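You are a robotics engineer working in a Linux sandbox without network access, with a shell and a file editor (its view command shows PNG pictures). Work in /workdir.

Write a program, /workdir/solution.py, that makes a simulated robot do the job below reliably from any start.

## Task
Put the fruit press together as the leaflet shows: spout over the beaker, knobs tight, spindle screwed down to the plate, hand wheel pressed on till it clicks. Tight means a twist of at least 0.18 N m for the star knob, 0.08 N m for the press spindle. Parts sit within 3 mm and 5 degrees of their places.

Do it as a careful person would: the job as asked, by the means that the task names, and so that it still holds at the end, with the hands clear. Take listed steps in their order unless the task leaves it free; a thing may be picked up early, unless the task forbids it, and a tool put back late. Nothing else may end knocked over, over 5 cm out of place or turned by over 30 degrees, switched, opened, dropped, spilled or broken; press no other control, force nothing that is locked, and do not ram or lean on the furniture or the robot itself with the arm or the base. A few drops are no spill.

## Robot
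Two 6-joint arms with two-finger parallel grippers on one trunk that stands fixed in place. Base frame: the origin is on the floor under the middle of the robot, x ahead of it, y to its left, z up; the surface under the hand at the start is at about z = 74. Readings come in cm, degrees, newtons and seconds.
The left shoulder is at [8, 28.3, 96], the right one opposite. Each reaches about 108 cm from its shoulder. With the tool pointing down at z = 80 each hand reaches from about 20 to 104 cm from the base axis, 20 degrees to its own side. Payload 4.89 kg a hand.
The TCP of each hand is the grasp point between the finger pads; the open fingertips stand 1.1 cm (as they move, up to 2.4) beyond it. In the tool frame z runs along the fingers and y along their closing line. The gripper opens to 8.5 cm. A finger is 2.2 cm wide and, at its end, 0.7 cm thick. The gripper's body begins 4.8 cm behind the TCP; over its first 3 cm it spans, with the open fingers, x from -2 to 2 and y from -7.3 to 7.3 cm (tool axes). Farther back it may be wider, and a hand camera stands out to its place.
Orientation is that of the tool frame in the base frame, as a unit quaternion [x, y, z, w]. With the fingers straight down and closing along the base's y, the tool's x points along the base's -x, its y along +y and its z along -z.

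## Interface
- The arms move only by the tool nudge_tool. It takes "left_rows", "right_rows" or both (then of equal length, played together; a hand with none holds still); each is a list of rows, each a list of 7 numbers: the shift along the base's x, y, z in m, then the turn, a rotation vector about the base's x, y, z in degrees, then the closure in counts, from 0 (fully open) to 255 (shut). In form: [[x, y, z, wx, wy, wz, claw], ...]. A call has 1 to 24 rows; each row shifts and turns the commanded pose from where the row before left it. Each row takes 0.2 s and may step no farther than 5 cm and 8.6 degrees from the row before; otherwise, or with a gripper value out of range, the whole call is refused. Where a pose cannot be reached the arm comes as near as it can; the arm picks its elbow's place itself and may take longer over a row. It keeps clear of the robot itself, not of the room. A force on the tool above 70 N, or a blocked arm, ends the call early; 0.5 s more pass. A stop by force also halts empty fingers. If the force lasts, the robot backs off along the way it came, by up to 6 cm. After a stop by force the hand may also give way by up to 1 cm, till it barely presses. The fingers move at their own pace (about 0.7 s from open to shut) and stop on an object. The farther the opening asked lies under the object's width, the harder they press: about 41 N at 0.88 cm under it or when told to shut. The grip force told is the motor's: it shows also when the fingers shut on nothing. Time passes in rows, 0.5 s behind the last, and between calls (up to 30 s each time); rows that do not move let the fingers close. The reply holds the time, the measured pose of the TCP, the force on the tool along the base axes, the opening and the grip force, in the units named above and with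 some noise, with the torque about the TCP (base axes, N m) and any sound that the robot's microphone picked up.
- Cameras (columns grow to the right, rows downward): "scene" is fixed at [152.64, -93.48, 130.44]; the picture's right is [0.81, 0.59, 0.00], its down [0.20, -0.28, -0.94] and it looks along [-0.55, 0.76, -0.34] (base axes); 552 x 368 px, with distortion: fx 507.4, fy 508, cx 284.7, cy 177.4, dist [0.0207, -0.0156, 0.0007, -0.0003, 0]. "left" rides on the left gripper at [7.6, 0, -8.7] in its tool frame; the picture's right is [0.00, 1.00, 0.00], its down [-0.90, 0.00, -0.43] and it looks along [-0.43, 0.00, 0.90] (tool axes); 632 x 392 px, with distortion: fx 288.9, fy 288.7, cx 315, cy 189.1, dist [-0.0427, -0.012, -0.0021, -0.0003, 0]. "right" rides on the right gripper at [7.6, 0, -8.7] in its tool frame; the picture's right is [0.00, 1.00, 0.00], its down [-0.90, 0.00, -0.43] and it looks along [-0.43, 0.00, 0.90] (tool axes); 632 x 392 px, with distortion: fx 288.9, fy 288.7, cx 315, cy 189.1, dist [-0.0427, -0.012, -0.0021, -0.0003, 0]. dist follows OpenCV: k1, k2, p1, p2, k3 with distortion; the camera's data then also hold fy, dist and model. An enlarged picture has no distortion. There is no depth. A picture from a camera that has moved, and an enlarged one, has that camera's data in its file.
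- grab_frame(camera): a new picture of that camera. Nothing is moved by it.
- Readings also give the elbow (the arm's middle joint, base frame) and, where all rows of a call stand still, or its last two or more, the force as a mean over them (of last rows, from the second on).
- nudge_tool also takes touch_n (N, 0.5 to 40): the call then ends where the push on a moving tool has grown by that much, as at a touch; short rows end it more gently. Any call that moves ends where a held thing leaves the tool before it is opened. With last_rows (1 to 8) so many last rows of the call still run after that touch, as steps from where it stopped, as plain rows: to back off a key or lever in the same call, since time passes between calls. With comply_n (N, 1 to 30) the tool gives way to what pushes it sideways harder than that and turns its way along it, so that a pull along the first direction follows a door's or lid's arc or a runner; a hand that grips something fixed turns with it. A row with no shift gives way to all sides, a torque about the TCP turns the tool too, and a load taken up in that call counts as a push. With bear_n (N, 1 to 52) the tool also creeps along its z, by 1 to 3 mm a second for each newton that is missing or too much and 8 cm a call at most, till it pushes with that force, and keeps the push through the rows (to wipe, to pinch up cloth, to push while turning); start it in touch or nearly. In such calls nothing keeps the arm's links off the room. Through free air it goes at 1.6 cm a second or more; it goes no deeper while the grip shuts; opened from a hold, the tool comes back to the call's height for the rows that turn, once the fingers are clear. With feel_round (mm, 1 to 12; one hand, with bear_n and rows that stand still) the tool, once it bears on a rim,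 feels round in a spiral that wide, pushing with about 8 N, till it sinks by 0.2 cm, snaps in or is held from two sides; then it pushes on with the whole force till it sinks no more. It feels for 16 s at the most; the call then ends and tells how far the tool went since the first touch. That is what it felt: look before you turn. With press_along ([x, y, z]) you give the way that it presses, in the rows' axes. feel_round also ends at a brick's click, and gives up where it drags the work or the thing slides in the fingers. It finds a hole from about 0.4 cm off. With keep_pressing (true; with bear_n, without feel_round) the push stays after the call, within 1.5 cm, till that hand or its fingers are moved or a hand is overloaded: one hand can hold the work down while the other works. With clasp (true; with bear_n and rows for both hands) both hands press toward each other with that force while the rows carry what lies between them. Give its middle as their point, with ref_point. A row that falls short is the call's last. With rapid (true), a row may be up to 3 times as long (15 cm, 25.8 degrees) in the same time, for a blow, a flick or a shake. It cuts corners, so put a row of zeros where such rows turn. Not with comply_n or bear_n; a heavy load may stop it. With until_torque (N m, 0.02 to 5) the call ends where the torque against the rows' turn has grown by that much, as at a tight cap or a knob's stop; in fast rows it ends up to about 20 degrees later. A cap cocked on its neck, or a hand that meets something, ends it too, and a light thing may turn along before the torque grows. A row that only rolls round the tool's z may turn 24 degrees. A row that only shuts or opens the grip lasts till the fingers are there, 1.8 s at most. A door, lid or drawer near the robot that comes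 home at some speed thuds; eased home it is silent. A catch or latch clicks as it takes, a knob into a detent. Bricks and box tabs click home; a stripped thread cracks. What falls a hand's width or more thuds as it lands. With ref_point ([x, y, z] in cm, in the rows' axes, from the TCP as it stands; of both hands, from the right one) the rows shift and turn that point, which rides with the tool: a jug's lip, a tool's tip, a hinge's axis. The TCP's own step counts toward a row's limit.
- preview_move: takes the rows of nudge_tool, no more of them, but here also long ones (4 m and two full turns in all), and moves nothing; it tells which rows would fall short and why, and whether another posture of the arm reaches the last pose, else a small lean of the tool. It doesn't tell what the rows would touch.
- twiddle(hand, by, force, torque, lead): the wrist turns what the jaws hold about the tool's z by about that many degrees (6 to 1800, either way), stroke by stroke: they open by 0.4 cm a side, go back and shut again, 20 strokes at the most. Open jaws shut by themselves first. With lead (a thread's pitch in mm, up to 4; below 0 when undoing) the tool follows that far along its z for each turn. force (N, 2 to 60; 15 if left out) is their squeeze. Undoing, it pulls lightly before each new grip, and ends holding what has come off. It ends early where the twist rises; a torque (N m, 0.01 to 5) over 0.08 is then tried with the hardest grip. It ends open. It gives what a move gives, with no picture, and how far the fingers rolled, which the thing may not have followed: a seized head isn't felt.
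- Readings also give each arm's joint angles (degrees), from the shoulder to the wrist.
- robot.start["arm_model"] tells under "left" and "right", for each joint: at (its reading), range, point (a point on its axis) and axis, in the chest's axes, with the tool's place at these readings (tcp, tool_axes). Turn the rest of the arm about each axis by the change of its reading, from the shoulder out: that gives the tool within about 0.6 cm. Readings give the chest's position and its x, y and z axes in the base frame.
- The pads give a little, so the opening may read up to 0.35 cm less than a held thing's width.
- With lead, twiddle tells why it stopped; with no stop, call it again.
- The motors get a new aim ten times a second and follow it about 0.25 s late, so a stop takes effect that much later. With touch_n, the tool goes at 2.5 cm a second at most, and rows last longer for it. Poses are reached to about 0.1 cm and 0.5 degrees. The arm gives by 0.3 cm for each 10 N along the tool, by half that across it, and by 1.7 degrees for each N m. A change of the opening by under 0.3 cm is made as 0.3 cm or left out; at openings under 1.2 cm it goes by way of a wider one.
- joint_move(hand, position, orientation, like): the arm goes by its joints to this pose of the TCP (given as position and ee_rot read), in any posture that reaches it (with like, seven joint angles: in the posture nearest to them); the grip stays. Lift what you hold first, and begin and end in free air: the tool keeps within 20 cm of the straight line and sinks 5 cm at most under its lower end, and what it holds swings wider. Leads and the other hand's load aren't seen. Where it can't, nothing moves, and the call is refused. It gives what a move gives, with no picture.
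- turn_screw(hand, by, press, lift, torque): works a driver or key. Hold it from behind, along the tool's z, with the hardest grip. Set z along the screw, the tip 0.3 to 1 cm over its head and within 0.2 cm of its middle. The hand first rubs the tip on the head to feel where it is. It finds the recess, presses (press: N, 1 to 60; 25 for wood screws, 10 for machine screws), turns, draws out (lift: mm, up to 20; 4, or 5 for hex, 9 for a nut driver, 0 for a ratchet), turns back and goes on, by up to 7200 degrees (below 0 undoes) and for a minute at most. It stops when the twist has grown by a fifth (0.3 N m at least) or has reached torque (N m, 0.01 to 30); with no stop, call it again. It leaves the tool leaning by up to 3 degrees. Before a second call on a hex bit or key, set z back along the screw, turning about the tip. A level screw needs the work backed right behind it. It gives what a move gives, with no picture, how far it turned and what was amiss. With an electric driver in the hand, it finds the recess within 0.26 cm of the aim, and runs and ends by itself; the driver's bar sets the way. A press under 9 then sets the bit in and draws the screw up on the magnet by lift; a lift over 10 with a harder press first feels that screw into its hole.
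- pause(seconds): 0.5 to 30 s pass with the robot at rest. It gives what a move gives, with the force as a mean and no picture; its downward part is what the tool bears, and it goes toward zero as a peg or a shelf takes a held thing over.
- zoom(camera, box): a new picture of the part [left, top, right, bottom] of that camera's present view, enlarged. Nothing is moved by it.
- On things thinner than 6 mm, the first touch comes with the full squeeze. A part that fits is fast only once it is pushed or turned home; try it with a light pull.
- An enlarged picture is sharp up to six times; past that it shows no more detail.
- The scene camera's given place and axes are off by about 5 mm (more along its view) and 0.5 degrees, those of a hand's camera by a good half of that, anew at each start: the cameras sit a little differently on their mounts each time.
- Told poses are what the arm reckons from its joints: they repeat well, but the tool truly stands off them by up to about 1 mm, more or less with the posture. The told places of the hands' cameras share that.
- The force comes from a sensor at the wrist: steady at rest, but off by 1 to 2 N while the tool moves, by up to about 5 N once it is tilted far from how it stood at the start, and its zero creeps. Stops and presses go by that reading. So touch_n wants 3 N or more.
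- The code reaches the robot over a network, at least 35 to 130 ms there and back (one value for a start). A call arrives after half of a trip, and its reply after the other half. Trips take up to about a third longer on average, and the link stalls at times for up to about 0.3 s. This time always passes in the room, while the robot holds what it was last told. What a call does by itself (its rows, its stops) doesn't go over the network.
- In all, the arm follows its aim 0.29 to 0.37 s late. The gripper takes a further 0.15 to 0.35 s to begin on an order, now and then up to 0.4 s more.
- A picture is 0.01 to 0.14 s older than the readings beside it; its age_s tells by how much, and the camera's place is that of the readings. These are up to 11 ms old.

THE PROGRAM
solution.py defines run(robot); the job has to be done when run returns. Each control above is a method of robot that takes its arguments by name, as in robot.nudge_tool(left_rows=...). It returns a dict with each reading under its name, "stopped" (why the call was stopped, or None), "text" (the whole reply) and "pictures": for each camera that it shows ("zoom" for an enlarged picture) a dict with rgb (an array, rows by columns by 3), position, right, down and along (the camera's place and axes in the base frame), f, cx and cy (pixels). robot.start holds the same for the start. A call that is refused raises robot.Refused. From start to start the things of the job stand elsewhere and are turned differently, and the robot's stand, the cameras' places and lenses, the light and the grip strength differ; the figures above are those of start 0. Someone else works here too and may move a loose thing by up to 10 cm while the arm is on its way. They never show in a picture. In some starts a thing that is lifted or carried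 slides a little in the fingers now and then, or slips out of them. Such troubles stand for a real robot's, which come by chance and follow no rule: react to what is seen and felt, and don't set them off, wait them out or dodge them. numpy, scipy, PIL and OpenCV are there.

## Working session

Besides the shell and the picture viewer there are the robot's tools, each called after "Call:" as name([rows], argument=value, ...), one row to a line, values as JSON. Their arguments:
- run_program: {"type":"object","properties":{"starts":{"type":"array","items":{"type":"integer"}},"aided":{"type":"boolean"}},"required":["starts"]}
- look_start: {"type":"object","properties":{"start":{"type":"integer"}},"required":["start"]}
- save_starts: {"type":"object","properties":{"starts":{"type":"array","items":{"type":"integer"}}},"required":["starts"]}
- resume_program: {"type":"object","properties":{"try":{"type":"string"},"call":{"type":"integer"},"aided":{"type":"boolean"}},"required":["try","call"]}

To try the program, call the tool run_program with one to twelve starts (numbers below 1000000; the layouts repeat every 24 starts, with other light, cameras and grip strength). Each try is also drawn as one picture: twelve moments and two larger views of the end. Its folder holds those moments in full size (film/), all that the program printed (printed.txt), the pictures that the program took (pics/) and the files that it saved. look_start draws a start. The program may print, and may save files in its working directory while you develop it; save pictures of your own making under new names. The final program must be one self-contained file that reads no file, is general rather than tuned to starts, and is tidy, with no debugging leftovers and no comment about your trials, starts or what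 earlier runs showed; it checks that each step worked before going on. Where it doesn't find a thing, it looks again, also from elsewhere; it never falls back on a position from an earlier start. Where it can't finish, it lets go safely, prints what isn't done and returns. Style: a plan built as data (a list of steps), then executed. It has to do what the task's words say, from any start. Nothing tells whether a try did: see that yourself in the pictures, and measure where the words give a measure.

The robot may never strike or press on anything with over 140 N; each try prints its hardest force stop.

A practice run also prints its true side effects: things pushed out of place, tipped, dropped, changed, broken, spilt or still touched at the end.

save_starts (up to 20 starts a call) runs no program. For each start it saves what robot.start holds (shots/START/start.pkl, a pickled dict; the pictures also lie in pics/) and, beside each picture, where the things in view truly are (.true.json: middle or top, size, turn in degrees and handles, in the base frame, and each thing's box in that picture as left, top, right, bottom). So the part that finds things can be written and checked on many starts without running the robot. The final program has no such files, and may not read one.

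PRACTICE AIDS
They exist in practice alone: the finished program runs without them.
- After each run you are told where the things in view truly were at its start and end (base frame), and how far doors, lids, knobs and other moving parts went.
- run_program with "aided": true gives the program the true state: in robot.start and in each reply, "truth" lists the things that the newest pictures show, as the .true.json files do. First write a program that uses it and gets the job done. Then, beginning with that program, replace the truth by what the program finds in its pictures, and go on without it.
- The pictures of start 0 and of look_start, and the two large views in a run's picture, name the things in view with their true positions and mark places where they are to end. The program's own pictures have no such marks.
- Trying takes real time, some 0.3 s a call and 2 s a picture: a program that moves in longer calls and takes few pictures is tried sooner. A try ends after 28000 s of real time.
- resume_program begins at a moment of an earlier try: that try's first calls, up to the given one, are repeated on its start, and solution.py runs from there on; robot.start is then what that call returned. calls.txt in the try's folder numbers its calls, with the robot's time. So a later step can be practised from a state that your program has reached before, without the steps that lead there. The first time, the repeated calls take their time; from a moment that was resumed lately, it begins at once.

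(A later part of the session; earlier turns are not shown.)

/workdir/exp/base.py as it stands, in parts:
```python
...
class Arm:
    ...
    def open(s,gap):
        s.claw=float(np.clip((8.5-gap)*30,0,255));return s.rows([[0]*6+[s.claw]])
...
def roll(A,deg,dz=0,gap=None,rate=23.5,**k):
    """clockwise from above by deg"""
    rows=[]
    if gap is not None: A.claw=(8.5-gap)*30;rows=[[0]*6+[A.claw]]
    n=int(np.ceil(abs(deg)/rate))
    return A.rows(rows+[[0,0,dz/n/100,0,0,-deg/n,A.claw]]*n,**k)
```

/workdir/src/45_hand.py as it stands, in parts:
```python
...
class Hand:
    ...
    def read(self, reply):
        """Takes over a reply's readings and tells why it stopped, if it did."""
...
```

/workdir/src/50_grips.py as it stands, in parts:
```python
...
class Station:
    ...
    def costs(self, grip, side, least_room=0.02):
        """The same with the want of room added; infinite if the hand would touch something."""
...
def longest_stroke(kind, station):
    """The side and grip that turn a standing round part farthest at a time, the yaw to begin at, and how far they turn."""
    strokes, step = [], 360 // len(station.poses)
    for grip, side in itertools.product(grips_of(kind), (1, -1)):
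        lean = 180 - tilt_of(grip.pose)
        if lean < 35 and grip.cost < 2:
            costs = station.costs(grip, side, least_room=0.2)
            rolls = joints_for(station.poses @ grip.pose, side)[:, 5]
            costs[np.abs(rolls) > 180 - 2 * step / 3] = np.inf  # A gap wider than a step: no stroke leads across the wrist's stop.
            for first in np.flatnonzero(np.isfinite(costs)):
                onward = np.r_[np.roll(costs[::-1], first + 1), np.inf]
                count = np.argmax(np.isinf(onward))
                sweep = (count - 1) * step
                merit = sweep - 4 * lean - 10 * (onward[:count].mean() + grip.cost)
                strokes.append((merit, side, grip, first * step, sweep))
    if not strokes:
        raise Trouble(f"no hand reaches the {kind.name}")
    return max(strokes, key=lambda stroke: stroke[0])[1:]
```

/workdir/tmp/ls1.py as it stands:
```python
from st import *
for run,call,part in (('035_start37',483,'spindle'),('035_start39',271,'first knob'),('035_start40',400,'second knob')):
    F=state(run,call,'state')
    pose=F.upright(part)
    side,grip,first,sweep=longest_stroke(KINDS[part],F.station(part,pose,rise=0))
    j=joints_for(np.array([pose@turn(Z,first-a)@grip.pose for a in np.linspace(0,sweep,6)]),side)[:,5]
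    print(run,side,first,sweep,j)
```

Call:
resume_program(try="035_start58", call=527)

```text
start 58: the program ran to its end; ended at 1456 s after 290 calls; force stops 0; side effects: none; picture: runs/036_start58/film.png
truly, at the start (base frame, cm): fruit press foot middle [88.3, -4.8, 82.2], turned 87.0 degrees; juice beaker middle [102.2, 30.8, 76.5], turned 50.0 degrees; juice pan middle [80.8, -32.8, 76.2], turned 142.0 degrees; press basket middle [101.7, -28.9, 78.3], turned -167.0 degrees; pressing plate middle [83.5, 15.5, 76.4], turned 90.0 degrees; cross beam middle [75.2, 21.0, 76.3], turned 90.0 degrees; star knob middle [92.5, 13.8, 75.8], turned 90.0 degrees; star knob middle [110.0, 24.4, 75.0], turned 11.0 degrees; press spindle middle [92.0, 21.0, 78.9], turned 90.0 degrees; hand wheel middle [89.0, 31.9, 76.2], turned -147.0 degrees; fruit press leaflet middle [58.4, 1.4, 87.3], turned 85.0 degrees; press beam board middle [88.0, 21.0, 75.6], turned 90.0 degrees; kitchen scale tare button middle [74.4, 64.5, 91.9], slid to -0.0 (shut 0.0, open 0.2); tub of oat flakes middle [54.0, 68.0, 96.0], turned -90.0 degrees
truly, at the end (base frame, cm): fruit press foot middle [88.3, -4.8, 82.2], turned 87.0 degrees; juice beaker middle [94.9, -5.1, 76.9], turned -43.0 degrees; juice pan middle [86.6, -4.7, 79.6], turned 86.0 degrees; press basket middle [85.0, -4.6, 82.9], turned 166.0 degrees; pressing plate middle [85.1, -4.6, 85.6], turned 85.0 degrees; cross beam middle [85.0, -4.5, 88.7], turned 87.0 degrees; star knob middle [85.5, 3.9, 90.4], turned 101.0 degrees; star knob middle [84.5, -13.1, 90.4], turned -118.0 degrees; press spindle middle [85.0, -4.5, 91.3], turned 87.0 degrees; hand wheel middle [85.0, -4.5, 95.7],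 turned -169.0 degrees; press beam board middle [88.0, 21.0, 75.6], turned 90.0 degrees; press basket board middle [88.0, -25.5, 74.4], turned 90.0 degrees
truly, parts that move: kitchen scale tare button slides from 0 (shut) to 2 (open) mm: -0 at the start, -0 to -0 on the way, -0 at the end
The fruit press is put together.
```

```bash
cd /workdir && python3 - <<'EOF'
p='src/50_grips.py';s=open(p).read()
a='''            costs[np.abs(rolls - np.roll(rolls, 1)) > 180] = np.inf  # No stroke leads across the wrist's stop.
'''
b='''            costs[np.abs(rolls) > 180 - 2 * step / 3] = np.inf  # A gap wider than a step: no stroke leads across the wrist's stop.
'''
assert a in s
open(p,'w').write(s.replace(a,b))
EOF
sh mk.sh; cd tmp; python3 ls1.py; awk 'length>140' ../src/*.py | wc -l
```

```text
035_start37 1 195 315 [ 157.876   94.876   31.876  -31.124  -94.124 -157.124]
035_start39 1 135 315 [ 157.985   94.985   31.985  -31.015  -94.015 -157.015]
035_start40 -1 195 315 [-157.911  -94.911  -31.911   31.089   94.089  157.089]
0
```

Call:
run_program(starts=[45,46,47,61,62,63,64,82])

```text
start 45: the program ran to its end; ended at 1054 s after 642 calls; force stops 0; side effects: none; picture: runs/037_start45/film.png
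truly, at the start (base frame, cm): fruit press foot middle [74.7, 0.2, 82.2], turned -88.0 degrees; juice beaker middle [101.9, 28.3, 75.7], turned 85.0 degrees; juice pan middle [69.5, -23.8, 76.1], turned -160.0 degrees; press basket middle [87.6, -29.2, 78.2], turned 127.0 degrees; pressing plate middle [73.5, 20.5, 76.4], turned 90.0 degrees; cross beam middle [65.2, 26.0, 76.3], turned 90.0 degrees; star knob middle [82.5, 18.8, 75.8], turned 90.0 degrees; star knob middle [91.1, 29.5, 75.8], turned 109.0 degrees; press spindle middle [85.0, 27.7, 76.0], turned -124.0 degrees; hand wheel middle [73.7, 37.5, 76.1], turned -129.0 degrees; fruit press leaflet middle [48.3, 4.3, 87.3], turned 92.0 degrees; press beam board middle [78.0, 26.0, 75.6], turned 90.0 degrees; press basket board middle [77.3, -21.0, 74.4], turned 91.0 degrees
truly, at the end (base frame, cm): fruit press foot middle [74.7, 0.2, 82.2], turned -88.0 degrees; juice beaker middle [68.1, -0.2, 76.9], turned -12.0 degrees; juice pan middle [76.4, 0.2, 79.6], turned -88.0 degrees; press basket middle [78.0, 0.2, 82.9], turned -177.0 degrees; pressing plate middle [78.0, 0.1, 85.6], turned 99.0 degrees; cross beam middle [78.1, 0.2, 88.7], turned 92.0 degrees; star knob middle [78.2, -8.3, 90.4], turned 40.0 degrees; star knob middle [77.8, 8.7, 90.4], turned 79.0 degrees; press spindle middle [78.1, 0.2, 91.3], turned 128.0 degrees; hand wheel middle [78.1, 0.2, 95.7], turned 139.0 degrees; press beam board middle [78.0, 26.0, 75.6], turned 90.0 degrees; press basket board middle [77.3, -21.0, 74.4], turned 91.0 degrees; kitchen scale tare button middle [64.4, 69.5, 91.9], slid to -0.0 (shut 0.0, open 0.2)
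truly, parts that move: kitchen scale tare button slides from 0 (shut) to 2 (open) mm: -0 at the start, -0 to -0 on the way, -0 at the end
fit the plate: the left hand did not arrive (stopped in row 5 (left hand): the held thing left the tool; the commanded pose is now
The fruit press is put together.

start 46: the program ran to its end; ended at 1087 s after 655 calls; force stops 0; side effects: none; picture: runs/037_start46/film.png
truly, at the start (base frame, cm): fruit press foot middle [83.5, 1.0, 82.2], turned 96.0 degrees; juice beaker middle [98.3, 29.3, 76.5], turned 179.0 degrees; juice pan middle [78.9, -22.5, 76.1], turned -4.0 degrees; press basket middle [97.1, -22.8, 78.3], turned 58.0 degrees; pressing plate middle [78.5, 20.5, 76.4], turned 90.0 degrees; cross beam middle [66.5, 33.8, 75.3], turned 78.0 degrees; star knob middle [90.8, 16.3, 75.8], turned -172.0 degrees; star knob middle [96.2, 36.9, 75.8], turned 9.0 degrees; press spindle middle [85.5, 28.3, 76.0], turned 153.0 degrees; hand wheel middle [78.3, 37.6, 76.1], turned -14.0 degrees; fruit press leaflet middle [54.2, -1.6, 87.3], turned 92.0 degrees; press beam board middle [83.0, 26.0, 75.6], turned 90.0 degrees; press basket board middle [83.0, -20.5, 74.4], turned 90.0 degrees
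truly, at the end (base frame, cm): fruit press foot middle [83.4, 0.9, 82.2], turned 96.0 degrees; juice beaker middle [90.1, 1.5, 76.9], turned -174.0 degrees; juice pan middle [81.7, 0.8, 79.6], turned 95.0 degrees; press basket middle [80.3, 0.6, 82.9], turned 107.0 degrees; pressing plate middle [80.2, 0.8, 85.6], turned 96.0 degrees; cross beam middle [80.1, 0.5, 88.7], turned -84.0 degrees; star knob middle [79.3, 9.0, 90.4], turned 166.0 degrees; star knob middle [81.0, -7.9, 90.4], turned -35.0 degrees; press spindle middle [80.1, 0.5, 91.3], turned -118.0 degrees; hand wheel middle [80.1, 0.5, 95.7], turned -104.0 degrees; press beam board middle [83.0, 26.0, 75.6], turned 90.0 degrees; press basket board middle [82.9, -20.5, 74.4], turned 90.0 degrees; kitchen scale tare button middle [69.4, 69.5, 91.9], slid to -0.0 (shut 0.0, open 0.2)
truly, parts that move: kitchen scale tare button slides from 0 (shut) to 2 (open) mm: -0 at the start, -0 to -0 on the way, -0 at the end
The fruit press is put together.

start 47: the program ran to its end; ended at 977 s after 612 calls; force stops 0; side effects: none; picture: runs/037_start47/film.png
truly, at the start (base frame, cm): fruit press foot middle [73.0, 1.0, 82.2], turned 90.0 degrees; juice beaker middle [85.1, 37.8, 76.3], turned -59.0 degrees; juice pan middle [64.2, -25.3, 76.1], turned 94.0 degrees; press basket middle [86.3, -26.3, 78.3], turned -68.0 degrees; pressing plate middle [68.4, 18.4, 76.4], turned 92.0 degrees; cross beam middle [58.1, 33.2, 76.0], turned 79.0 degrees; star knob middle [83.7, 19.8, 75.8], turned 50.0 degrees; star knob middle [91.8, 26.3, 75.0], turned 27.0 degrees; press spindle middle [77.0, 26.0, 78.9], turned 90.0 degrees; hand wheel middle [68.5, 31.8, 76.2], turned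 90.0 degrees; press basket board middle [72.6, -19.0, 74.4], turned 89.0 degrees; press beam board middle [73.0, 26.0, 75.6], turned 90.0 degrees; kitchen scale tare button middle [59.4, 69.5, 91.9], slid to -0.0 (shut 0.0, open 0.2); fruit press leaflet middle [44.0, 1.0, 87.3], turned 90.0 degrees; kitchen scale middle [68.0, 75.0, 90.9], turned -90.0 degrees
truly, at the end (base frame, cm): fruit press foot middle [73.0, 1.0, 82.2], turned 90.0 degrees; juice beaker middle [79.7, 1.0, 76.9], turned -150.0 degrees; juice pan middle [71.3, 0.9, 79.6], turned 90.0 degrees; press basket middle [69.7, 0.9, 82.9], turned -19.0 degrees; pressing plate middle [69.8, 0.9, 85.6], turned 102.0 degrees; cross beam middle [69.6, 1.0, 88.7], turned -90.0 degrees; star knob middle [69.7, 9.5, 90.4], turned 30.0 degrees; star knob middle [69.7, -7.5, 90.4], turned -4.0 degrees; press spindle middle [69.6, 1.0, 91.3], turned 92.0 degrees; hand wheel middle [69.6, 1.0, 95.7], turned 87.0 degrees; press beam board middle [73.0, 26.0, 75.6], turned 90.0 degrees; kitchen scale tare button middle [59.4, 69.5, 91.9], slid to -0.0 (shut 0.0, open 0.2); press basket board middle [72.5, -19.0, 74.4], turned 89.0 degrees
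truly, parts that move: kitchen scale tare button slides from 0 (shut) to 2 (open) mm: -0 at the start, -0 to -0 on the way, -0 at the end
The fruit press is put together.

start 61: the program ran to its end; ended at 1109 s after 642 calls; force stops 0; side effects: none; picture: runs/037_start61/film.png
truly, at the start (base frame, cm): fruit press foot middle [73.5, 0.5, 82.2], turned 92.0 degrees; juice beaker middle [100.4, 28.2, 75.7], turned 70.0 degrees; juice pan middle [66.8, -19.7, 76.1], turned -91.0 degrees; press basket middle [81.9, -20.9, 78.3], turned 89.0 degrees; pressing plate middle [68.5, 20.5, 76.4], turned 90.0 degrees; cross beam middle [60.2, 26.0, 76.3], turned 90.0 degrees; star knob middle [77.5, 18.8, 75.8], turned 90.0 degrees; star knob middle [84.0, 36.4, 75.8], turned 136.0 degrees; press spindle middle [83.1, 19.5, 76.0], turned 45.0 degrees; hand wheel middle [69.3, 36.8, 76.2], turned -159.0 degrees; press basket board middle [72.5, -20.7, 74.4], turned 89.0 degrees; fruit press leaflet middle [44.4, -3.6, 87.3], turned 93.0 degrees; press beam board middle [73.0, 26.0, 75.6], turned 90.0 degrees
truly, at the end (base frame, cm): fruit press foot middle [73.6, 0.7, 82.2], turned 92.0 degrees; juice beaker middle [80.3, 1.0, 76.9], turned 7.0 degrees; juice pan middle [71.9, 0.6, 79.6], turned 92.0 degrees; press basket middle [70.3, 0.6, 82.9], turned 128.0 degrees; pressing plate middle [70.4, 0.5, 85.6], turned 96.0 degrees; cross beam middle [70.4, 0.5, 88.7], turned 92.0 degrees; star knob middle [70.6, -7.9, 90.4], turned 74.0 degrees; star knob middle [70.0, 9.1, 90.4], turned 103.0 degrees; press spindle middle [70.4, 0.5, 91.3], turned 110.0 degrees; hand wheel middle [70.4, 0.5, 95.7], turned -169.0 degrees; press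 beam board middle [73.0, 26.0, 75.6], turned 90.0 degrees; press basket board middle [72.5, -20.8, 74.4], turned 89.0 degrees; kitchen scale tare button middle [59.4, 69.5, 91.9], slid to -0.0 (shut 0.0, open 0.2)
truly, parts that move: kitchen scale tare button slides from 0 (shut) to 2 (open) mm: -0 at the start, -0 to -0 on the way, -0 at the end
fit the beaker: the beaker is not where it was seen
The fruit press is put together.

start 62: the program ran to its end; ended at 1096 s after 674 calls; force stops 0; side effects: none; picture: runs/037_start62/film.png
truly, at the start (base frame, cm): fruit press foot middle [71.0, 0.4, 82.2], turned -1.0 degrees; juice beaker middle [89.4, 23.8, 76.3], turned -137.0 degrees; juice pan middle [65.7, -20.0, 76.1], turned -89.0 degrees; press basket middle [84.2, -20.0, 78.3], turned -140.0 degrees; pressing plate middle [69.2, 23.6, 76.4], turned 9.0 degrees; cross beam middle [54.3, 27.2, 74.7], turned 92.0 degrees; star knob middle [77.5, 18.8, 75.8], turned 90.0 degrees; star knob middle [83.7, 33.0, 75.8], turned 73.0 degrees; press spindle middle [82.4, 16.5, 76.0], turned -176.0 degrees; hand wheel middle [68.5, 38.0, 76.0], turned 30.0 degrees; fruit press leaflet middle [43.0, 4.6, 87.3], turned 90.0 degrees; press beam board middle [73.0, 26.0, 75.6], turned 90.0 degrees; press basket board middle [72.6, -19.5, 74.4], turned 92.0 degrees; kitchen scale tare button middle [59.4, 69.5, 91.9], slid to -0.0 (shut 0.0, open 0.2); kitchen scale middle [68.0, 75.0, 90.9], turned -90.0 degrees
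truly, at the end (base frame, cm): fruit press foot middle [71.1, 0.4, 82.2], turned -1.0 degrees; juice beaker middle [71.0, -6.3, 76.9], turned -139.0 degrees; juice pan middle [71.0, 2.0, 79.6], turned -2.0 degrees; press basket middle [71.1, 3.7, 82.9], turned -71.0 degrees; pressing plate middle [71.2, 3.6, 85.6], turned 15.0 degrees; cross beam middle [71.0, 3.6, 88.7], turned 179.0 degrees; star knob middle [62.6, 3.8, 90.4], turned 74.0 degrees; star knob middle [79.6, 3.6, 90.4], turned 44.0 degrees; press spindle middle [71.0, 3.6, 91.3], turned -169.0 degrees; hand wheel middle [71.0, 3.6, 95.7], turned -60.0 degrees; kitchen scale tare button middle [59.4, 69.5, 91.9], slid to -0.0 (shut 0.0, open 0.2); press basket board middle [72.6, -19.5, 74.4], turned 92.0 degrees; press beam board middle [73.0, 26.0, 75.6], turned 90.0 degrees; kitchen scale middle [68.0, 75.0, 90.9], turned -90.0 degrees
truly, parts that move: kitchen scale tare button slides from 0 (shut) to 2 (open) mm: -0 at the start, -0 to -0 on the way, -0 at the end
The fruit press is put together.

start 63: the program ran to its end; ended at 962 s after 623 calls; force stops 0; side effects: none; picture: runs/037_start63/film.png
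truly, at the start (base frame, cm): fruit press foot middle [83.0, -4.0, 82.2], turned 90.0 degrees; juice beaker middle [94.0, 24.4, 76.5], turned 83.0 degrees; juice pan middle [76.8, -25.1, 76.1], turned -179.0 degrees; press basket middle [93.1, -24.9, 78.3], turned 104.0 degrees; pressing plate middle [77.0, 17.5, 76.4], turned 83.0 degrees; cross beam middle [69.5, 24.1, 76.3], turned 83.0 degrees; star knob middle [89.6, 15.7, 75.8], turned -34.0 degrees; star knob middle [108.6, 20.7, 75.0], turned 161.0 degrees; press spindle middle [86.1, 21.9, 78.9], turned 83.0 degrees; hand wheel middle [84.2, 31.6, 76.2], turned 21.0 degrees; fruit press leaflet middle [54.0, -4.0, 87.3], turned 90.0 degrees; kitchen scale tare button middle [69.4, 64.5, 91.9], slid to -0.0 (shut 0.0, open 0.2); press beam board middle [82.1, 22.4, 75.6], turned 83.0 degrees; kitchen scale middle [78.0, 70.0, 90.9], turned -90.0 degrees; press basket board middle [82.4, -25.2, 74.4], turned 91.0 degrees; tub of oat flakes middle [49.0, 68.0, 96.0], turned -90.0 degrees
truly, at the end (base frame, cm): fruit press foot middle [83.0, -4.0, 82.2], turned 90.0 degrees; juice beaker middle [89.6, -4.0, 76.9], turned 73.0 degrees; juice pan middle [81.4, -4.0, 79.6], turned 89.0 degrees; press basket middle [79.8, -4.0, 82.9], turned 155.0 degrees; pressing plate middle [79.8, -4.1, 85.6], turned 91.0 degrees; cross beam middle [79.7, -4.0, 88.7], turned -90.0 degrees; star knob middle [79.7, 4.5, 90.4], turned -54.0 degrees; star knob middle [79.7, -12.5, 90.4], turned 134.0 degrees; press spindle middle [79.7, -4.0, 91.3], turned 124.0 degrees; hand wheel middle [79.7, -4.0, 95.7], turned -17.0 degrees; press beam board middle [82.1, 22.4, 75.6], turned 83.0 degrees; press basket board middle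 [82.4, -25.2, 74.4], turned 91.0 degrees; kitchen scale tare button middle [69.4, 64.5, 91.9], slid to -0.0 (shut 0.0, open 0.2)
truly, parts that move: kitchen scale tare button slides from 0 (shut) to 2 (open) mm: -0 at the start, -0 to -0 on the way, -0 at the end
The fruit press is put together.

start 64: the program ran to its end; ended at 962 s after 598 calls; force stops 0; side effects: none; picture: runs/037_start64/film.png
truly, at the start (base frame, cm): fruit press foot middle [76.4, 1.4, 82.2], turned 87.0 degrees; juice beaker middle [103.9, 27.2, 75.7], turned 92.0 degrees; juice pan middle [76.0, -18.6, 76.1], turned 88.0 degrees; press basket middle [93.8, -24.3, 78.3], turned -129.0 degrees; pressing plate middle [78.5, 20.5, 76.4], turned 90.0 degrees; cross beam middle [70.2, 26.0, 76.3], turned 90.0 degrees; star knob middle [87.5, 18.8, 75.8], turned 90.0 degrees; star knob middle [97.1, 36.5, 75.8], turned -52.0 degrees; press spindle middle [93.0, 18.5, 76.0], turned 88.0 degrees; hand wheel middle [78.5, 31.8, 76.2], turned 90.0 degrees; fruit press leaflet middle [53.3, 2.5, 87.3], turned 92.0 degrees; press basket board middle [82.3, -21.0, 74.4], turned 87.0 degrees; press beam board middle [83.0, 26.0, 75.6], turned 90.0 degrees
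truly, at the end (base frame, cm): fruit press foot middle [76.4, 1.4, 82.2], turned 88.0 degrees; juice beaker middle [83.1, 1.3, 76.9], turned 29.0 degrees; juice pan middle [74.7, 1.5, 79.6], turned 87.0 degrees; press basket middle [73.2, 1.6, 82.9], turned -83.0 degrees; pressing plate middle [73.0, 1.5, 85.6], turned 98.0 degrees; cross beam middle [73.1, 1.6, 88.7], turned 88.0 degrees; star knob middle [73.5, 10.1, 90.4], turned 69.0 degrees; star knob middle [72.7, -6.9, 90.4], turned -78.0 degrees; press spindle middle [73.1, 1.6, 91.3], turned 58.0 degrees; hand wheel middle [73.1, 1.6, 95.7], turned 86.0 degrees; kitchen scale tare button middle [69.4, 69.5, 91.9], slid to -0.0 (shut 0.0, open 0.2); press basket board middle [82.3, -21.0, 74.4], turned 87.0 degrees; press beam board middle [83.0, 26.0, 75.6], turned 90.0 degrees
truly, parts that move: kitchen scale tare button slides from 0 (shut) to 2 (open) mm: -0 at the start, -0 to -0 on the way, -0 at the end
The fruit press is put together.

start 82: the program ran to its end; ended at 1777 s after 1052 calls; force stops 0; side effects: none; picture: runs/037_start82/film.png
truly, at the start (base frame, cm): fruit press foot middle [88.3, -4.8, 82.2], turned 87.0 degrees; juice beaker middle [102.2, 30.8, 76.5], turned 50.0 degrees; juice pan middle [80.8, -32.8, 76.2], turned 142.0 degrees; press basket middle [101.7, -28.9, 78.3], turned -167.0 degrees; pressing plate middle [83.5, 15.5, 76.4], turned 90.0 degrees; cross beam middle [75.2, 21.0, 76.3], turned 90.0 degrees; star knob middle [92.5, 13.8, 75.8], turned 90.0 degrees; star knob middle [110.0, 24.4, 75.0], turned 11.0 degrees; press spindle middle [92.0, 21.0, 78.9], turned 90.0 degrees; hand wheel middle [89.0, 31.9, 76.2], turned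 -147.0 degrees; fruit press leaflet middle [58.4, 1.4, 87.3], turned 85.0 degrees; press beam board middle [88.0, 21.0, 75.6], turned 90.0 degrees
truly, at the end (base frame, cm): fruit press foot middle [88.4, -4.7, 82.2], turned 87.0 degrees; juice beaker middle [95.0, -5.0, 76.9], turned -43.0 degrees; juice pan middle [86.8, -4.7, 79.6], turned 86.0 degrees; press basket middle [85.1, -4.7, 82.9], turned 165.0 degrees; pressing plate middle [85.1, -4.7, 85.6], turned 78.0 degrees; cross beam middle [85.1, -4.5, 88.7], turned 87.0 degrees; star knob middle [85.6, 4.0, 90.4], turned 106.0 degrees; star knob middle [84.6, -13.0, 90.4], turned -88.0 degrees; press spindle middle [85.1, -4.5, 91.3], turned 171.0 degrees; hand wheel middle [85.1, -4.5, 95.7], turned 111.0 degrees; press beam board middle [88.0, 21.0, 75.6], turned 90.0 degrees; press basket board middle [88.0, -25.5, 74.4], turned 90.0 degrees; kitchen scale tare button middle [74.4, 64.5, 91.9], slid to -0.0 (shut 0.0, open 0.2)
truly, parts that move: kitchen scale tare button slides from 0 (shut) to 2 (open) mm: -0 at the start, -0 to -0 on the way, -0 at the end
fit the plate: the left hand did not arrive (stopped in row 4 (left hand): the held thing left the tool; the commanded pose is now
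screw the spindle tight: the spindle went on cocked
screw the spindle tight: the spindle is not seen all the way down
fit the wheel: the left hand did not arrive (stopped in row 9 (left hand): the held thing left the tool; the commanded pose is now
fit the wheel: the wheel left the fingers
The fruit press is put together.
```

```bash
cd /workdir; grep -n "=====\|PRINT\|tighten\|undo" runs/037_start82/log.txt | cut -c1-260; grep -il leant runs/037*/log.txt; grep -ih "crack\|thud" runs/037*/log.txt | cut -c1-60,100-330
```

```text
1:[3 1s] ===== find the parts real 3 cpu 0
109:[122 227s] ===== fit the beaker real 411 cpu 75
156:[147 263s] ===== fit the pan real 467 cpu 78
203:[173 306s] ===== fit the basket real 542 cpu 84
250:[198 345s] ===== fit the plate real 607 cpu 88
261:[208 362s] PRINT fit the plate: the left hand did not arrive (stopped in row 4 (left hand): the held thing left the tool; the commanded pose is now the measured one)
262:[209 363s] ===== fit the plate real 632 cpu 88
339:[264 450s] ===== fit the beam real 762 cpu 104
385:[288 483s] ===== fit the first knob real 817 cpu 107
458:[328 534s] ===== screw the first knob tight real 924 cpu 113
567:[438 778s] tighten at 6.01 turns sweep 165 pitch 15 True 0.09 0.07 0.24 0.37 0.37 0.41 0.42 0.54 0.49 0.57 0.78
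577:[444 783s] ===== fit the second knob real 1470 cpu 115
630:[474 835s] ===== screw the second knob tight real 1543 cpu 122
709:[555 972s] tighten at 6.03 turns sweep 330 pitch 0 True 0.01 0.05 0.03 0.18 0.12 0.24 0.27 0.24 0.35 0.42 0.43 0.22 0.62 0.57 0.58
719:[561 979s] ===== fit the spindle real 1828 cpu 124
766:[587 1014s] ===== screw the spindle tight real 1888 cpu 127
813:[636 1091s] tighten at 0.61 turns sweep 150 pitch 15 True 0.06 0.07 0.06 0.12 0.09 0.07 0.1 0.1 0.12 0.14 0.13 0.15 0.16 0.14 0.16 0.15 0.16 0.15 0.17 0.15 0.2 0.15 0.16 0.19
814:[636 1091s] undo
837:[658 1153s] PRINT screw the spindle tight: the spindle went on cocked
838:[659 1154s] ===== screw the spindle tight real 2157 cpu 128
872:[694 1210s] tighten at 0.47 turns sweep 150 pitch 15 False -0.01 -0.0 -0.0 0.04 0.03 0.03 0.03 0.06 0.05 0.05
932:[753 1271s] tighten at 0.71 turns sweep 150 pitch 15 False 0.01 0.03 0.04 0.07 0.05 0.05 0.04 0.07 0.08 0.08 0.08 0.07 0.1 0.12 0.14 0.11 0.1 0.13 0.14 0.12 0.11 0.14 0.15 0.14 0.16 0.15 0.15 0.15 0.19 0.15 0.14 0.15 0.13 0.14 0.17 0.14 0.16 0.16 0.14 0.12
1027:[847 1449s] tighten at 4.66 turns sweep 150 pitch 15 True 0.03 0.06 0.08 0.08 0.05 0.07 0.11 0.09 0.09 0.12 0.12 0.12 0.12 0.12 0.13 0.15 0.11 0.16 0.15 0.14 0.15 0.17 0.16 0.15 0.15 0.16 0.17 0.14 0.16 0.16 0.16 0.14 0.15 0.19 0.18
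1045:[858 1460s] PRINT screw the spindle tight: the spindle is not seen all the way down
1046:[859 1461s] ===== screw the spindle tight real 2758 cpu 131
1084:[898 1530s] tighten at 1.06 turns sweep 165 pitch 15 False -0.04 -0.05 -0.02 -0.0 0.02 0.02 -0.0 0.03 -0.01 0.04
1103:[916 1552s] tighten at 1.26 turns sweep 165 pitch 15 True 0.06 0.06 0.13 0.12 0.18 0.18 0.22 0.19 0.33 0.36
1113:[922 1558s] ===== fit the wheel real 2944 cpu 133
1124:[932 1577s] PRINT fit the wheel: the left hand did not arrive (stopped in row 9 (left hand): the held thing left the tool; the commanded pose is now the measured one)
1125:[933 1578s] ===== fit the wheel real 2972 cpu 133
1160:[971 1646s] PRINT fit the wheel: the wheel left the fingers
1161:[972 1647s] ===== fit the wheel real 3064 cpu 146
1259:[1039 1747s] ===== press the wheel on till it clicks real 3234 cpu 164
1269:[1050 1771s] ===== take the hands clear real 3270 cpu 164
1271:[1052 1777s] PRINT The fruit press is put together.
[932 1577s]   . l 16  [ 89.67  18.3  101.57] g 0.0 39 F [ 0..4 9.8 heard: thud stopped in row 9 (left hand): the held thing left the tool; the commanded pose is now the measured one
```

```bash
cd /workdir && sed -n 750,800p runs/037_start82/log.txt | cut -c1-190; echo ...; sed -n 813,872p runs/037_start82/log.txt | cut -c1-170
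```

```text
[579 1004s]   fit spindle 2 sc 0.75 moved [ 0.36 -0.07  0.  ] [-0.63 -3.68 -0.06] 
[579 1004s]   fit spindle 2 sc 0.63 moved [ 0.23 -0.03 -0.06] [-0.39 -2.69 -0.09] 
[579 1004s] hold spindle t0.4  foot 
[580 1006s]   . l 3  [84.68 -4.5  97.61] g 2.95 48 F [ 0.6  0.5 -1.4] M [-0.06  0.08  0.01] q 30.7 7.4
[581 1009s]   . l 11 {'touch_n': 4} [84.72 -4.46 96.05] g 2.95 48 F [-0.7  0.5 -1.9] M [-0.05 -0.13  0.02] q 33.1 7.3 stopped in row 9 (left hand): the force on the tool changed by as much a
[581 1009s] dab 0.03 [-0.    0.01  0.03]
[581 1009s] leave 
[581 1009s] let_go
[582 1010s]   . l 1  [84.72 -4.46 96.06] g 4.37 0 F [-0.5  0.6  0.3] M [-0.08 -0.06  0.  ] q 33.1 7.3
[583 1011s]   . l 4  [ 83.58  -4.2  100.94] g 4.37 0 F [ 0.   0.4 -0.7] M [-0.04 -0.02 -0.01] q 30.9 7.4
[584 1012s]   . l 1  [ 83.58  -4.2  100.94] g 4.37 0 F [ 0.1  0.6 -0.8] M [-0.07 -0.02 -0.02] q 30.8 7.4
[586 1012s]   fit foot 2 sc 0.57 moved [ 0.02 -0.04 -0.05] [0.   0.   0.07] 
[586 1012s]   fit foot 1 sc 0.68 moved [-0.06  0.07  0.04] [-0.05 -0.04  0.  ] 
[586 1012s]   fit foot 1 sc 0.64 moved [ 0.05  0.   -0.04] [-0.01  0.08 -0.03] 
[586 1012s]   fit spindle 2 sc 0.81 moved [ 0.07  0.01 -0.03] [ 0.11 -0.12  0.01] 
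[586 1012s]   fit spindle 2 sc 0.82 moved [ 0.09  0.01 -0.04] [ 0.16 -0.26  0.24] 
[587 1014s] ===== screw the spindle tight real 1888 cpu 127
[587 1014s] come_at spindle   
[589 1020s]   . l 16  [ 82.53  29.1  113.98] g 8.52 0 F [2.6 1.2 1. ] M [ 0.    0.3  -0.28] q 57.0 -130.3
[591 1026s]   . r 22  [ 84.    -3.34 100.87] g 4.39 0 F [ 0.1 -1.5 -0.1] M [0.18 0.   0.05] q 29.2 65.3
[594 1032s]   . r 24  [ 85.59  -6.14 100.87] g 4.39 0 F [-0.5 -1.5 -0.3] M [ 0.22 -0.05 -0.06] q 17.1 -93.6
[595 1033s]   . r 1  [ 85.62  -6.12 100.8 ] g 4.39 0 F [-0.2 -1.4 -0.3] M [ 0.19 -0.01 -0.07] q 17.5 -93.5
[596 1033s]   fit spindle 2 sc 0.62 moved [ 0.02 -0.15  0.03] [-0.    0.    2.56] 
[597 1036s]   . r 5 {'touch_n': 4} [85.33 -5.02 96.05] g 4.39 0 F [-0.4 -1.5 -0.2] M [ 0.21 -0.05 -0.05] q 28.2 -93.4
[598 1037s]   . r 1  [85.34 -5.05 96.05] g 3.67 0 F [-0.1 -1.8  0.2] M [ 0.24 -0.01 -0.05] q 28.2 -93.4
[599 1038s]   . r 2  [85.26 -4.99 96.06] g 3.67 0 F [ 0.2 -1.7 -0.3] M [ 0.25  0.04 -0.03] q 28.8 -92.8
[600 1039s]   . r 1  [85.21 -5.   96.06] g 3.0 19 F [-6.  -2.8  0.7] M [ 0.18 -0.08 -0.05] q 28.5 -92.9
[601 1040s]   . r 1  [85.22 -5.   96.06] g 3.0 18 F [-6.  -2.9  2. ] M [ 0.2  -0.04 -0.05] q 28.5 -92.9
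[602 1044s]   . r 10 {'until_torque': 0.1} [84.71 -4.79 96.04] g 3.0 18 F [-4.5 -3.2  1.7] M [0.19 0.16 0.09] q 52.7 -14.2
[603 1047s]   . r 10 {'until_torque': 0.1} [84.77 -4.26 96.01] g 3.0 18 F [-2.9  2.8  0.2] M [0.06 0.04 0.05] q 35.7 64.7
[604 1049s]   . r 1  [84.77 -4.26 96.01] g 3.65 0 F [-0.1 -0.8  0.3] M [0.08 0.   0.03] q 35.6 64.9
[605 1053s]   . r 20  [85.28 -5.23 95.94] g 3.65 0 F [-0.4 -1.  -0.3] M [ 0.14 -0.05 -0.05] q 29.9 -92.9
[606 1054s]   . r 1  [85.17 -5.01 95.94] g 3.65 0 F [ 0.1 -1.8 -0.2] M [ 0.26  0.03 -0.04] q 29.7 -93.3
[607 1056s]   . r 1  [85.22 -4.99 95.92] g 2.95 18 F [-1.1 -2.2 -3.3] M [ 0.23 -0.09 -0.08] q 28.4 -93.1
[608 1058s]   . r 1  [85.22 -4.99 95.92] g 2.95 18 F [-0.7 -2.2 -0.6] M [ 0.2   0.02 -0.06] q 28.4 -93.1
[609 1062s]   . r 10 {'until_torque': 0.1} [84.72 -4.85 95.88] g 2.95 18 F [-0.2 -2.5 -0.1] M [0.19 0.14 0.04] q 52.8 -21.2 stopped in row 10 (right hand): the torque grew by the amount aske
[610 1065s]   . r 1  [84.72 -4.83 95.79] g 3.67 0 F [ 0.4 -1.8 -0.1] M [0.24 0.05 0.06] q 52.9 -21.5
[611 1067s]   . r 10  [85.23 -5.09 95.97] g 3.67 0 F [-1.2 -1.7 -0.6] M [ 0.25 -0.14 -0.09] q 29.5 -93.2
[612 1069s]   . r 1  [85.24 -5.1  95.95] g 2.93 48 F [-0.7 -2.   0.2] M [ 0.3  -0.09 -0.09] q 29.5 -93.2
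[613 1070s]   . r 1  [85.21 -5.1  95.95] g 2.93 48 F [-1.  -1.1  0.2] M [ 0.14 -0.04 -0.03] q 31.3 -90.4
[614 1070s]   . r 1  [85.18 -5.11 95.95] g 2.93 48 F [-0.7 -2.  -0.4] M [ 0.27 -0.01 -0.02] q 33.2 -87.2
[615 1071s]   . r 1  [85.15 -5.1  95.96] g 2.93 48 F [-1.2 -1.6  0. ] M [ 0.18 -0.05 -0.03] q 35.1 -83.9
[616 1072s]   . r 1  [85.12 -5.1  95.96] g 2.93 48 F [-0.2 -2.1  0.2] M [0.24 0.11 0.02] q 36.8 -80.7
[617 1073s]   . r 1  [85.09 -5.12 95.96] g 2.93 48 F [-0.7 -1.8 -1.1] M [0.25 0.05 0.  ] q 38.4 -77.4
[618 1074s]   . r 1  [85.06 -5.12 95.96] g 2.93 48 F [-1.2 -1.7  0. ] M [ 0.23 -0.03 -0.02] q 39.7 -74.6
[619 1075s]   . r 1  [85.03 -5.11 95.94] g 2.93 48 F [-3.1 -4.   0.2] M [ 0.27 -0.08  0.01] q 41.0 -71.3
[620 1076s]   . r 1  [85.   -5.1  95.94] g 2.93 47 F [-0.6 -1.7  0.1] M [ 0.22 -0.01  0.  ] q 42.4 -68.2
[621 1077s]   . r 1  [84.99 -5.11 95.94] g 2.93 48 F [-0.6 -1.1  0.1] M [0.09 0.05 0.02] q 43.7 -64.8
[622 1078s]   . r 1  [84.97 -5.1  95.94] g 2.93 48 F [-2.3 -0.5  0. ] M [0.13 0.1  0.05] q 44.6 -62.1
[623 1079s]   . r 1  [84.94 -5.09 95.94] g 2.93 48 F [-2.6 -4.1 -0.1] M [0.17 0.03 0.04] q 45.7 -58.7
[624 1080s]   . r 1  [84.88 -5.09 95.94] g 2.93 48 F [-2.7 -1.9  0.1] M [0.32 0.06 0.06] q 46.7 -55.5
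...
[636 1091s] tighten at 0.61 turns sweep 150 pitch 15 True 0.06 0.07 0.06 0.12 0.09 0.07 0.1 0.1 0.12 0.14 0.13 0.15 0.16 0.14 0.16 0.15 0.16 0.15 0.17 0.15 0.2 0.15 0.16 
[636 1091s] undo
[637 1092s]   . r 1  [84.72 -4.94 95.92] g 3.65 0 F [ 0.8 -1.3  0. ] M [0.16 0.1  0.06] q 53.1 -17.6
[638 1095s]   . r 11  [84.7  -4.33 95.95] g 3.65 0 F [ 0.6 -0.2 -0.4] M [-0.02  0.07  0.  ] q 36.6 65.0
[639 1096s]   . r 1  [84.78 -4.27 95.96] g 3.0 48 F [2.8 1.9 0.2] M [ 0.1  -0.07  0.05] q 36.5 64.9
[640 1101s]   . r 19  [85.21 -5.01 96.05] g 3.0 48 F [ 6.3 -2.4  2.4] M [ 0.05 -0.1  -0.12] q 28.6 -93.0
[641 1103s]   . r 1  [85.22 -5.01 96.06] g 3.67 0 F [-1.2 -1.2  0.1] M [ 0.14 -0.15 -0.08] q 28.5 -93.0
[642 1108s]   . r 20  [84.56 -4.23 95.83] g 3.67 0 F [ 0.3 -1.2 -0.2] M [0.13 0.03 0.04] q 36.9 64.9
[643 1109s]   . r 1  [84.81 -4.42 96.08] g 3.67 0 F [ 0.6 -1.1 -1. ] M [0.09 0.06 0.02] q 36.0 64.7
[644 1110s]   . r 1  [84.85 -4.34 96.08] g 2.95 48 F [2.6 1.6 0. ] M [ 0.05 -0.07  0.01] q 36.6 64.8
[645 1115s]   . r 19  [85.13 -4.96 96.15] g 2.95 48 F [1.  1.4 1.1] M [ 0.31 -0.14 -0.09] q 29.9 -93.3
[646 1116s]   . r 1  [85.15 -5.   96.04] g 3.67 0 F [-1.1 -1.5 -0.1] M [ 0.2  -0.14 -0.09] q 29.0 -93.3
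[647 1121s]   . r 20  [84.76 -4.34 96.1 ] g 3.67 0 F [ 0.1 -0.8 -0.1] M [0.09 0.02 0.03] q 35.9 64.8
[648 1122s]   . r 1  [84.75 -4.33 96.13] g 3.0 48 F [-0.4 -0.7  0.7] M [ 0.1  -0.06  0.05] q 35.0 64.8
[649 1127s]   . r 19  [85.15 -4.98 96.08] g 2.95 48 F [ 3.6 -0.9  2.2] M [ 0.17 -0.33 -0.09] q 30.7 -93.0
[650 1129s]   . r 1  [85.15 -4.98 96.08] g 3.67 0 F [-0.9 -0.9 -0.6] M [ 0.14 -0.1  -0.07] q 30.7 -93.2
[651 1134s]   . r 20  [84.66 -4.35 96.07] g 3.67 0 F [-0.1 -0.2  0.7] M [ 0.03 -0.01  0.03] q 36.8 65.0
[652 1135s]   . r 1  [84.69 -4.33 96.15] g 3.0 48 F [1.8 0.  1. ] M [0.04 0.09 0.  ] q 36.8 65.1
[653 1140s]   . r 19  [85.16 -4.95 96.14] g 3.0 48 F [ 4.2 -1.7  1.1] M [ 0.08 -0.45 -0.09] q 28.9 -92.8
[654 1142s]   . r 1  [85.15 -4.95 96.14] g 3.67 0 F [-1.1 -1.3  0. ] M [ 0.18 -0.16 -0.07] q 29.0 -92.9
[655 1146s]   . r 20  [84.63 -4.35 96.14] g 3.67 0 F [ 0.2 -0.6 -0.2] M [0.04 0.03 0.03] q 38.0 65.0
[656 1147s]   . r 1  [84.8  -4.32 96.1 ] g 3.67 0 F [0.2 0.4 0.6] M [-0.07  0.04  0.02] q 36.1 64.9
[657 1149s]   . r 1  [84.78 -4.33 96.12] g 2.95 48 F [-0.6 -0.2  0.5] M [-0.01 -0.08  0.05] q 35.2 64.9
[658 1153s]   . r 19  [85.19 -4.92 96.14] g 2.95 48 F [ 2.2 -0.5 -0.5] M [ 0.25 -0.22 -0.05] q 29.6 -93.1
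[658 1153s] PRINT screw the spindle tight: the spindle went on cocked
[659 1154s] ===== screw the spindle tight real 2157 cpu 128
[660 1156s]   . r 1  [85.09 -4.88 96.13] g 4.37 0 F [-0.2 -1.4 -0.3] M [ 0.19 -0.03 -0.04] q 29.7 -93.1
[661 1158s]   . r 5 {'touch_n': 12} [ 85.67  -6.19 100.81] g 4.37 0 F [-0.8 -2.2 -0.7] M [ 0.32 -0.08 -0.1 ] q 16.2 -93.4
[661 1158s] come_at spindle   
[663 1165s]   . r 24  [ 83.98  -3.35 101.06] g 4.37 0 F [ 0.  -0.4 -0.1] M [ 0.02 -0.01  0.03] q 28.3 65.7
[664 1166s]   . r 1  [ 83.99  -3.34 101.04] g 4.37 0 F [-0.2 -1.  -0.2] M [ 0.11 -0.04  0.06] q 28.4 65.6
[667 1172s]   . r 24  [ 85.65  -6.02 101.07] g 4.37 0 F [-1.2 -1.5  0. ] M [ 0.19 -0.18 -0.07] q 16.5 -93.8
[668 1172s]   . r 1  [ 85.69  -6.07 101.02] g 4.37 0 F [-1.3 -1.5 -0.4] M [ 0.21 -0.17 -0.07] q 16.7 -93.8
[669 1172s]   fit spindle 2 sc 0.63 moved [ 0.   -0.13 -0.2 ] [0.   0.   3.09] 
[670 1176s]   . r 6 {'touch_n': 4} [85.2  -5.03 96.13] g 4.37 0 F [-0.1 -1.7  0.2] M [ 0.23 -0.03 -0.04] q 28.3 -93.5
[671 1177s]   . r 1  [85.21 -5.03 96.12] g 3.67 0 F [-0.1 -1.7  0.4] M [ 0.23 -0.02 -0.04] q 28.3 -93.5
[672 1178s]   . r 2  [85.29 -4.93 96.  ] g 3.67 0 F [ 0.2 -1.5  0.2] M [ 0.19  0.04 -0.03] q 28.3 -93.0
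[673 1179s]   . r 1  [85.31 -4.95 96.01] g 2.95 19 F [-2.1 -0.7  0.2] M [ 0.27  0.07 -0.03] q 28.0 -93.1
[674 1180s]   . r 1  [85.3  -4.96 96.01] g 2.95 19 F [-1.4 -1.2  2.7] M [ 0.22 -0.04 -0.04] q 28.5 -93.0
[675 1184s]   . r 10 {'until_torque': 0.1} [84.74 -4.77 95.95] g 2.95 18 F [-4.2 -1.4  3.1] M [0.03 0.15 0.05] q 52.8 -14.0
[676 1187s]   . r 10 {'until_torque': 0.1} [84.82 -4.26 95.91] g 2.95 18 F [-2.9  1.2 -0.5] M [ 0.02 -0.01  0.05] q 35.5 65.2
[677 1188s]   . r 1  [84.88 -4.34 95.9 ] g 3.67 0 F [-0.3 -0.6  0.3] M [ 0.06 -0.03  0.04] q 35.6 64.6
[678 1193s]   . r 20  [85.23 -5.01 95.97] g 3.67 0 F [-1.2 -0.9 -0.2] M [ 0.12 -0.17 -0.07] q 29.9 -92.8
[679 1194s]   . r 1  [85.2  -5.02 95.96] g 3.0 18 F [-1.6 -1.1 -1. ] M [ 0.18 -0.16 -0.08] q 29.9 -92.8
[680 1195s]   . r 1  [85.2  -5.02 95.96] g 3.0 18 F [-4.5 -3.3  0.9] M [ 0.13 -0.14 -0.07] q 29.6 -92.8
[681 1196s]   . r 10 {'until_torque': 0.1} [85.07 -5.04 95.94] g 3.0 18 F [ 0.2 -1.6  0. ] M [ 0.16  0.01 -0.04] q 40.3 -73.3 stopped in row 4 (right hand): the torque gr
[682 1198s]   . r 1  [85.07 -5.05 95.94] g 3.72 0 F [-0.2 -1.3 -0.7] M [ 0.2  -0.02 -0.03] q 40.3 -73.3
[683 1199s]   . r 4  [85.15 -4.95 95.92] g 3.72 0 F [-0.3 -0.2 -0.1] M [ 0.03 -0.04 -0.03] q 29.8 -93.0
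[684 1201s]   . r 1  [85.19 -4.95 95.93] g 3.0 48 F [ 1.9 -0.4  0.4] M [ 0.14 -0.05 -0.03] q 29.7 -93.0
[685 1202s]   . r 1  [85.17 -4.95 95.93] g 3.0 47 F [-0.4 -1.1  0.5] M [ 0.19 -0.1  -0.04] q 31.4 -90.1
[686 1203s]   . r 1  [85.15 -4.95 95.93] g 3.0 48 F [-0.3 -1.5 -0.4] M [ 0.21 -0.02 -0.03] q 33.4 -86.9
[687 1204s]   . r 1  [85.13 -4.96 95.93] g 3.0 48 F [-0.9 -2.2 -0.3] M [ 0.32 -0.11 -0.03] q 35.2 -83.7
[688 1205s]   . r 1  [85.11 -4.96 95.93] g 3.0 48 F [ 0.4  2.4 -0.5] M [0.11 0.06 0.01] q 37.0 -80.4
[689 1206s]   . r 1  [85.09 -4.95 95.93] g 3.0 47 F [-0.6 -1.  -0.2] M [ 0.15 -0.01  0.  ] q 38.3 -77.5
[690 1206s]   . r 1  [85.07 -4.95 95.92] g 3.0 47 F [-0.8 -1.7 -0.7] M [ 0.25 -0.02  0.  ] q 39.8 -74.1
[691 1207s]   . r 1  [85.06 -4.95 95.92] g 3.0 48 F [-2.8 -0.1  0.3] M [ 0.2  -0.08  0.01] q 41.0 -71.4
[692 1208s]   . r 1  [85.02 -4.97 95.91] g 3.0 48 F [ 2.9  1.1 -0.2] M [0.27 0.05 0.02] q 42.6 -68.0
[693 1209s]   . r 1  [85.   -4.96 95.91] g 3.0 48 F [-2.7 -0.2  0.3] M [0.22 0.02 0.03] q 43.6 -64.7
[694 1210s]   . r 1  [84.98 -4.95 95.91] g 3.0 48 F [-0.3 -1.4 -0.8] M [0.21 0.06 0.02] q 44.7 -61.6
[694 1210s] tighten at 0.47 turns sweep 150 pitch 15 False -0.01 -0.0 -0.0 0.04 0.03 0.03 0.03 0.06 0.05 0.05
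```

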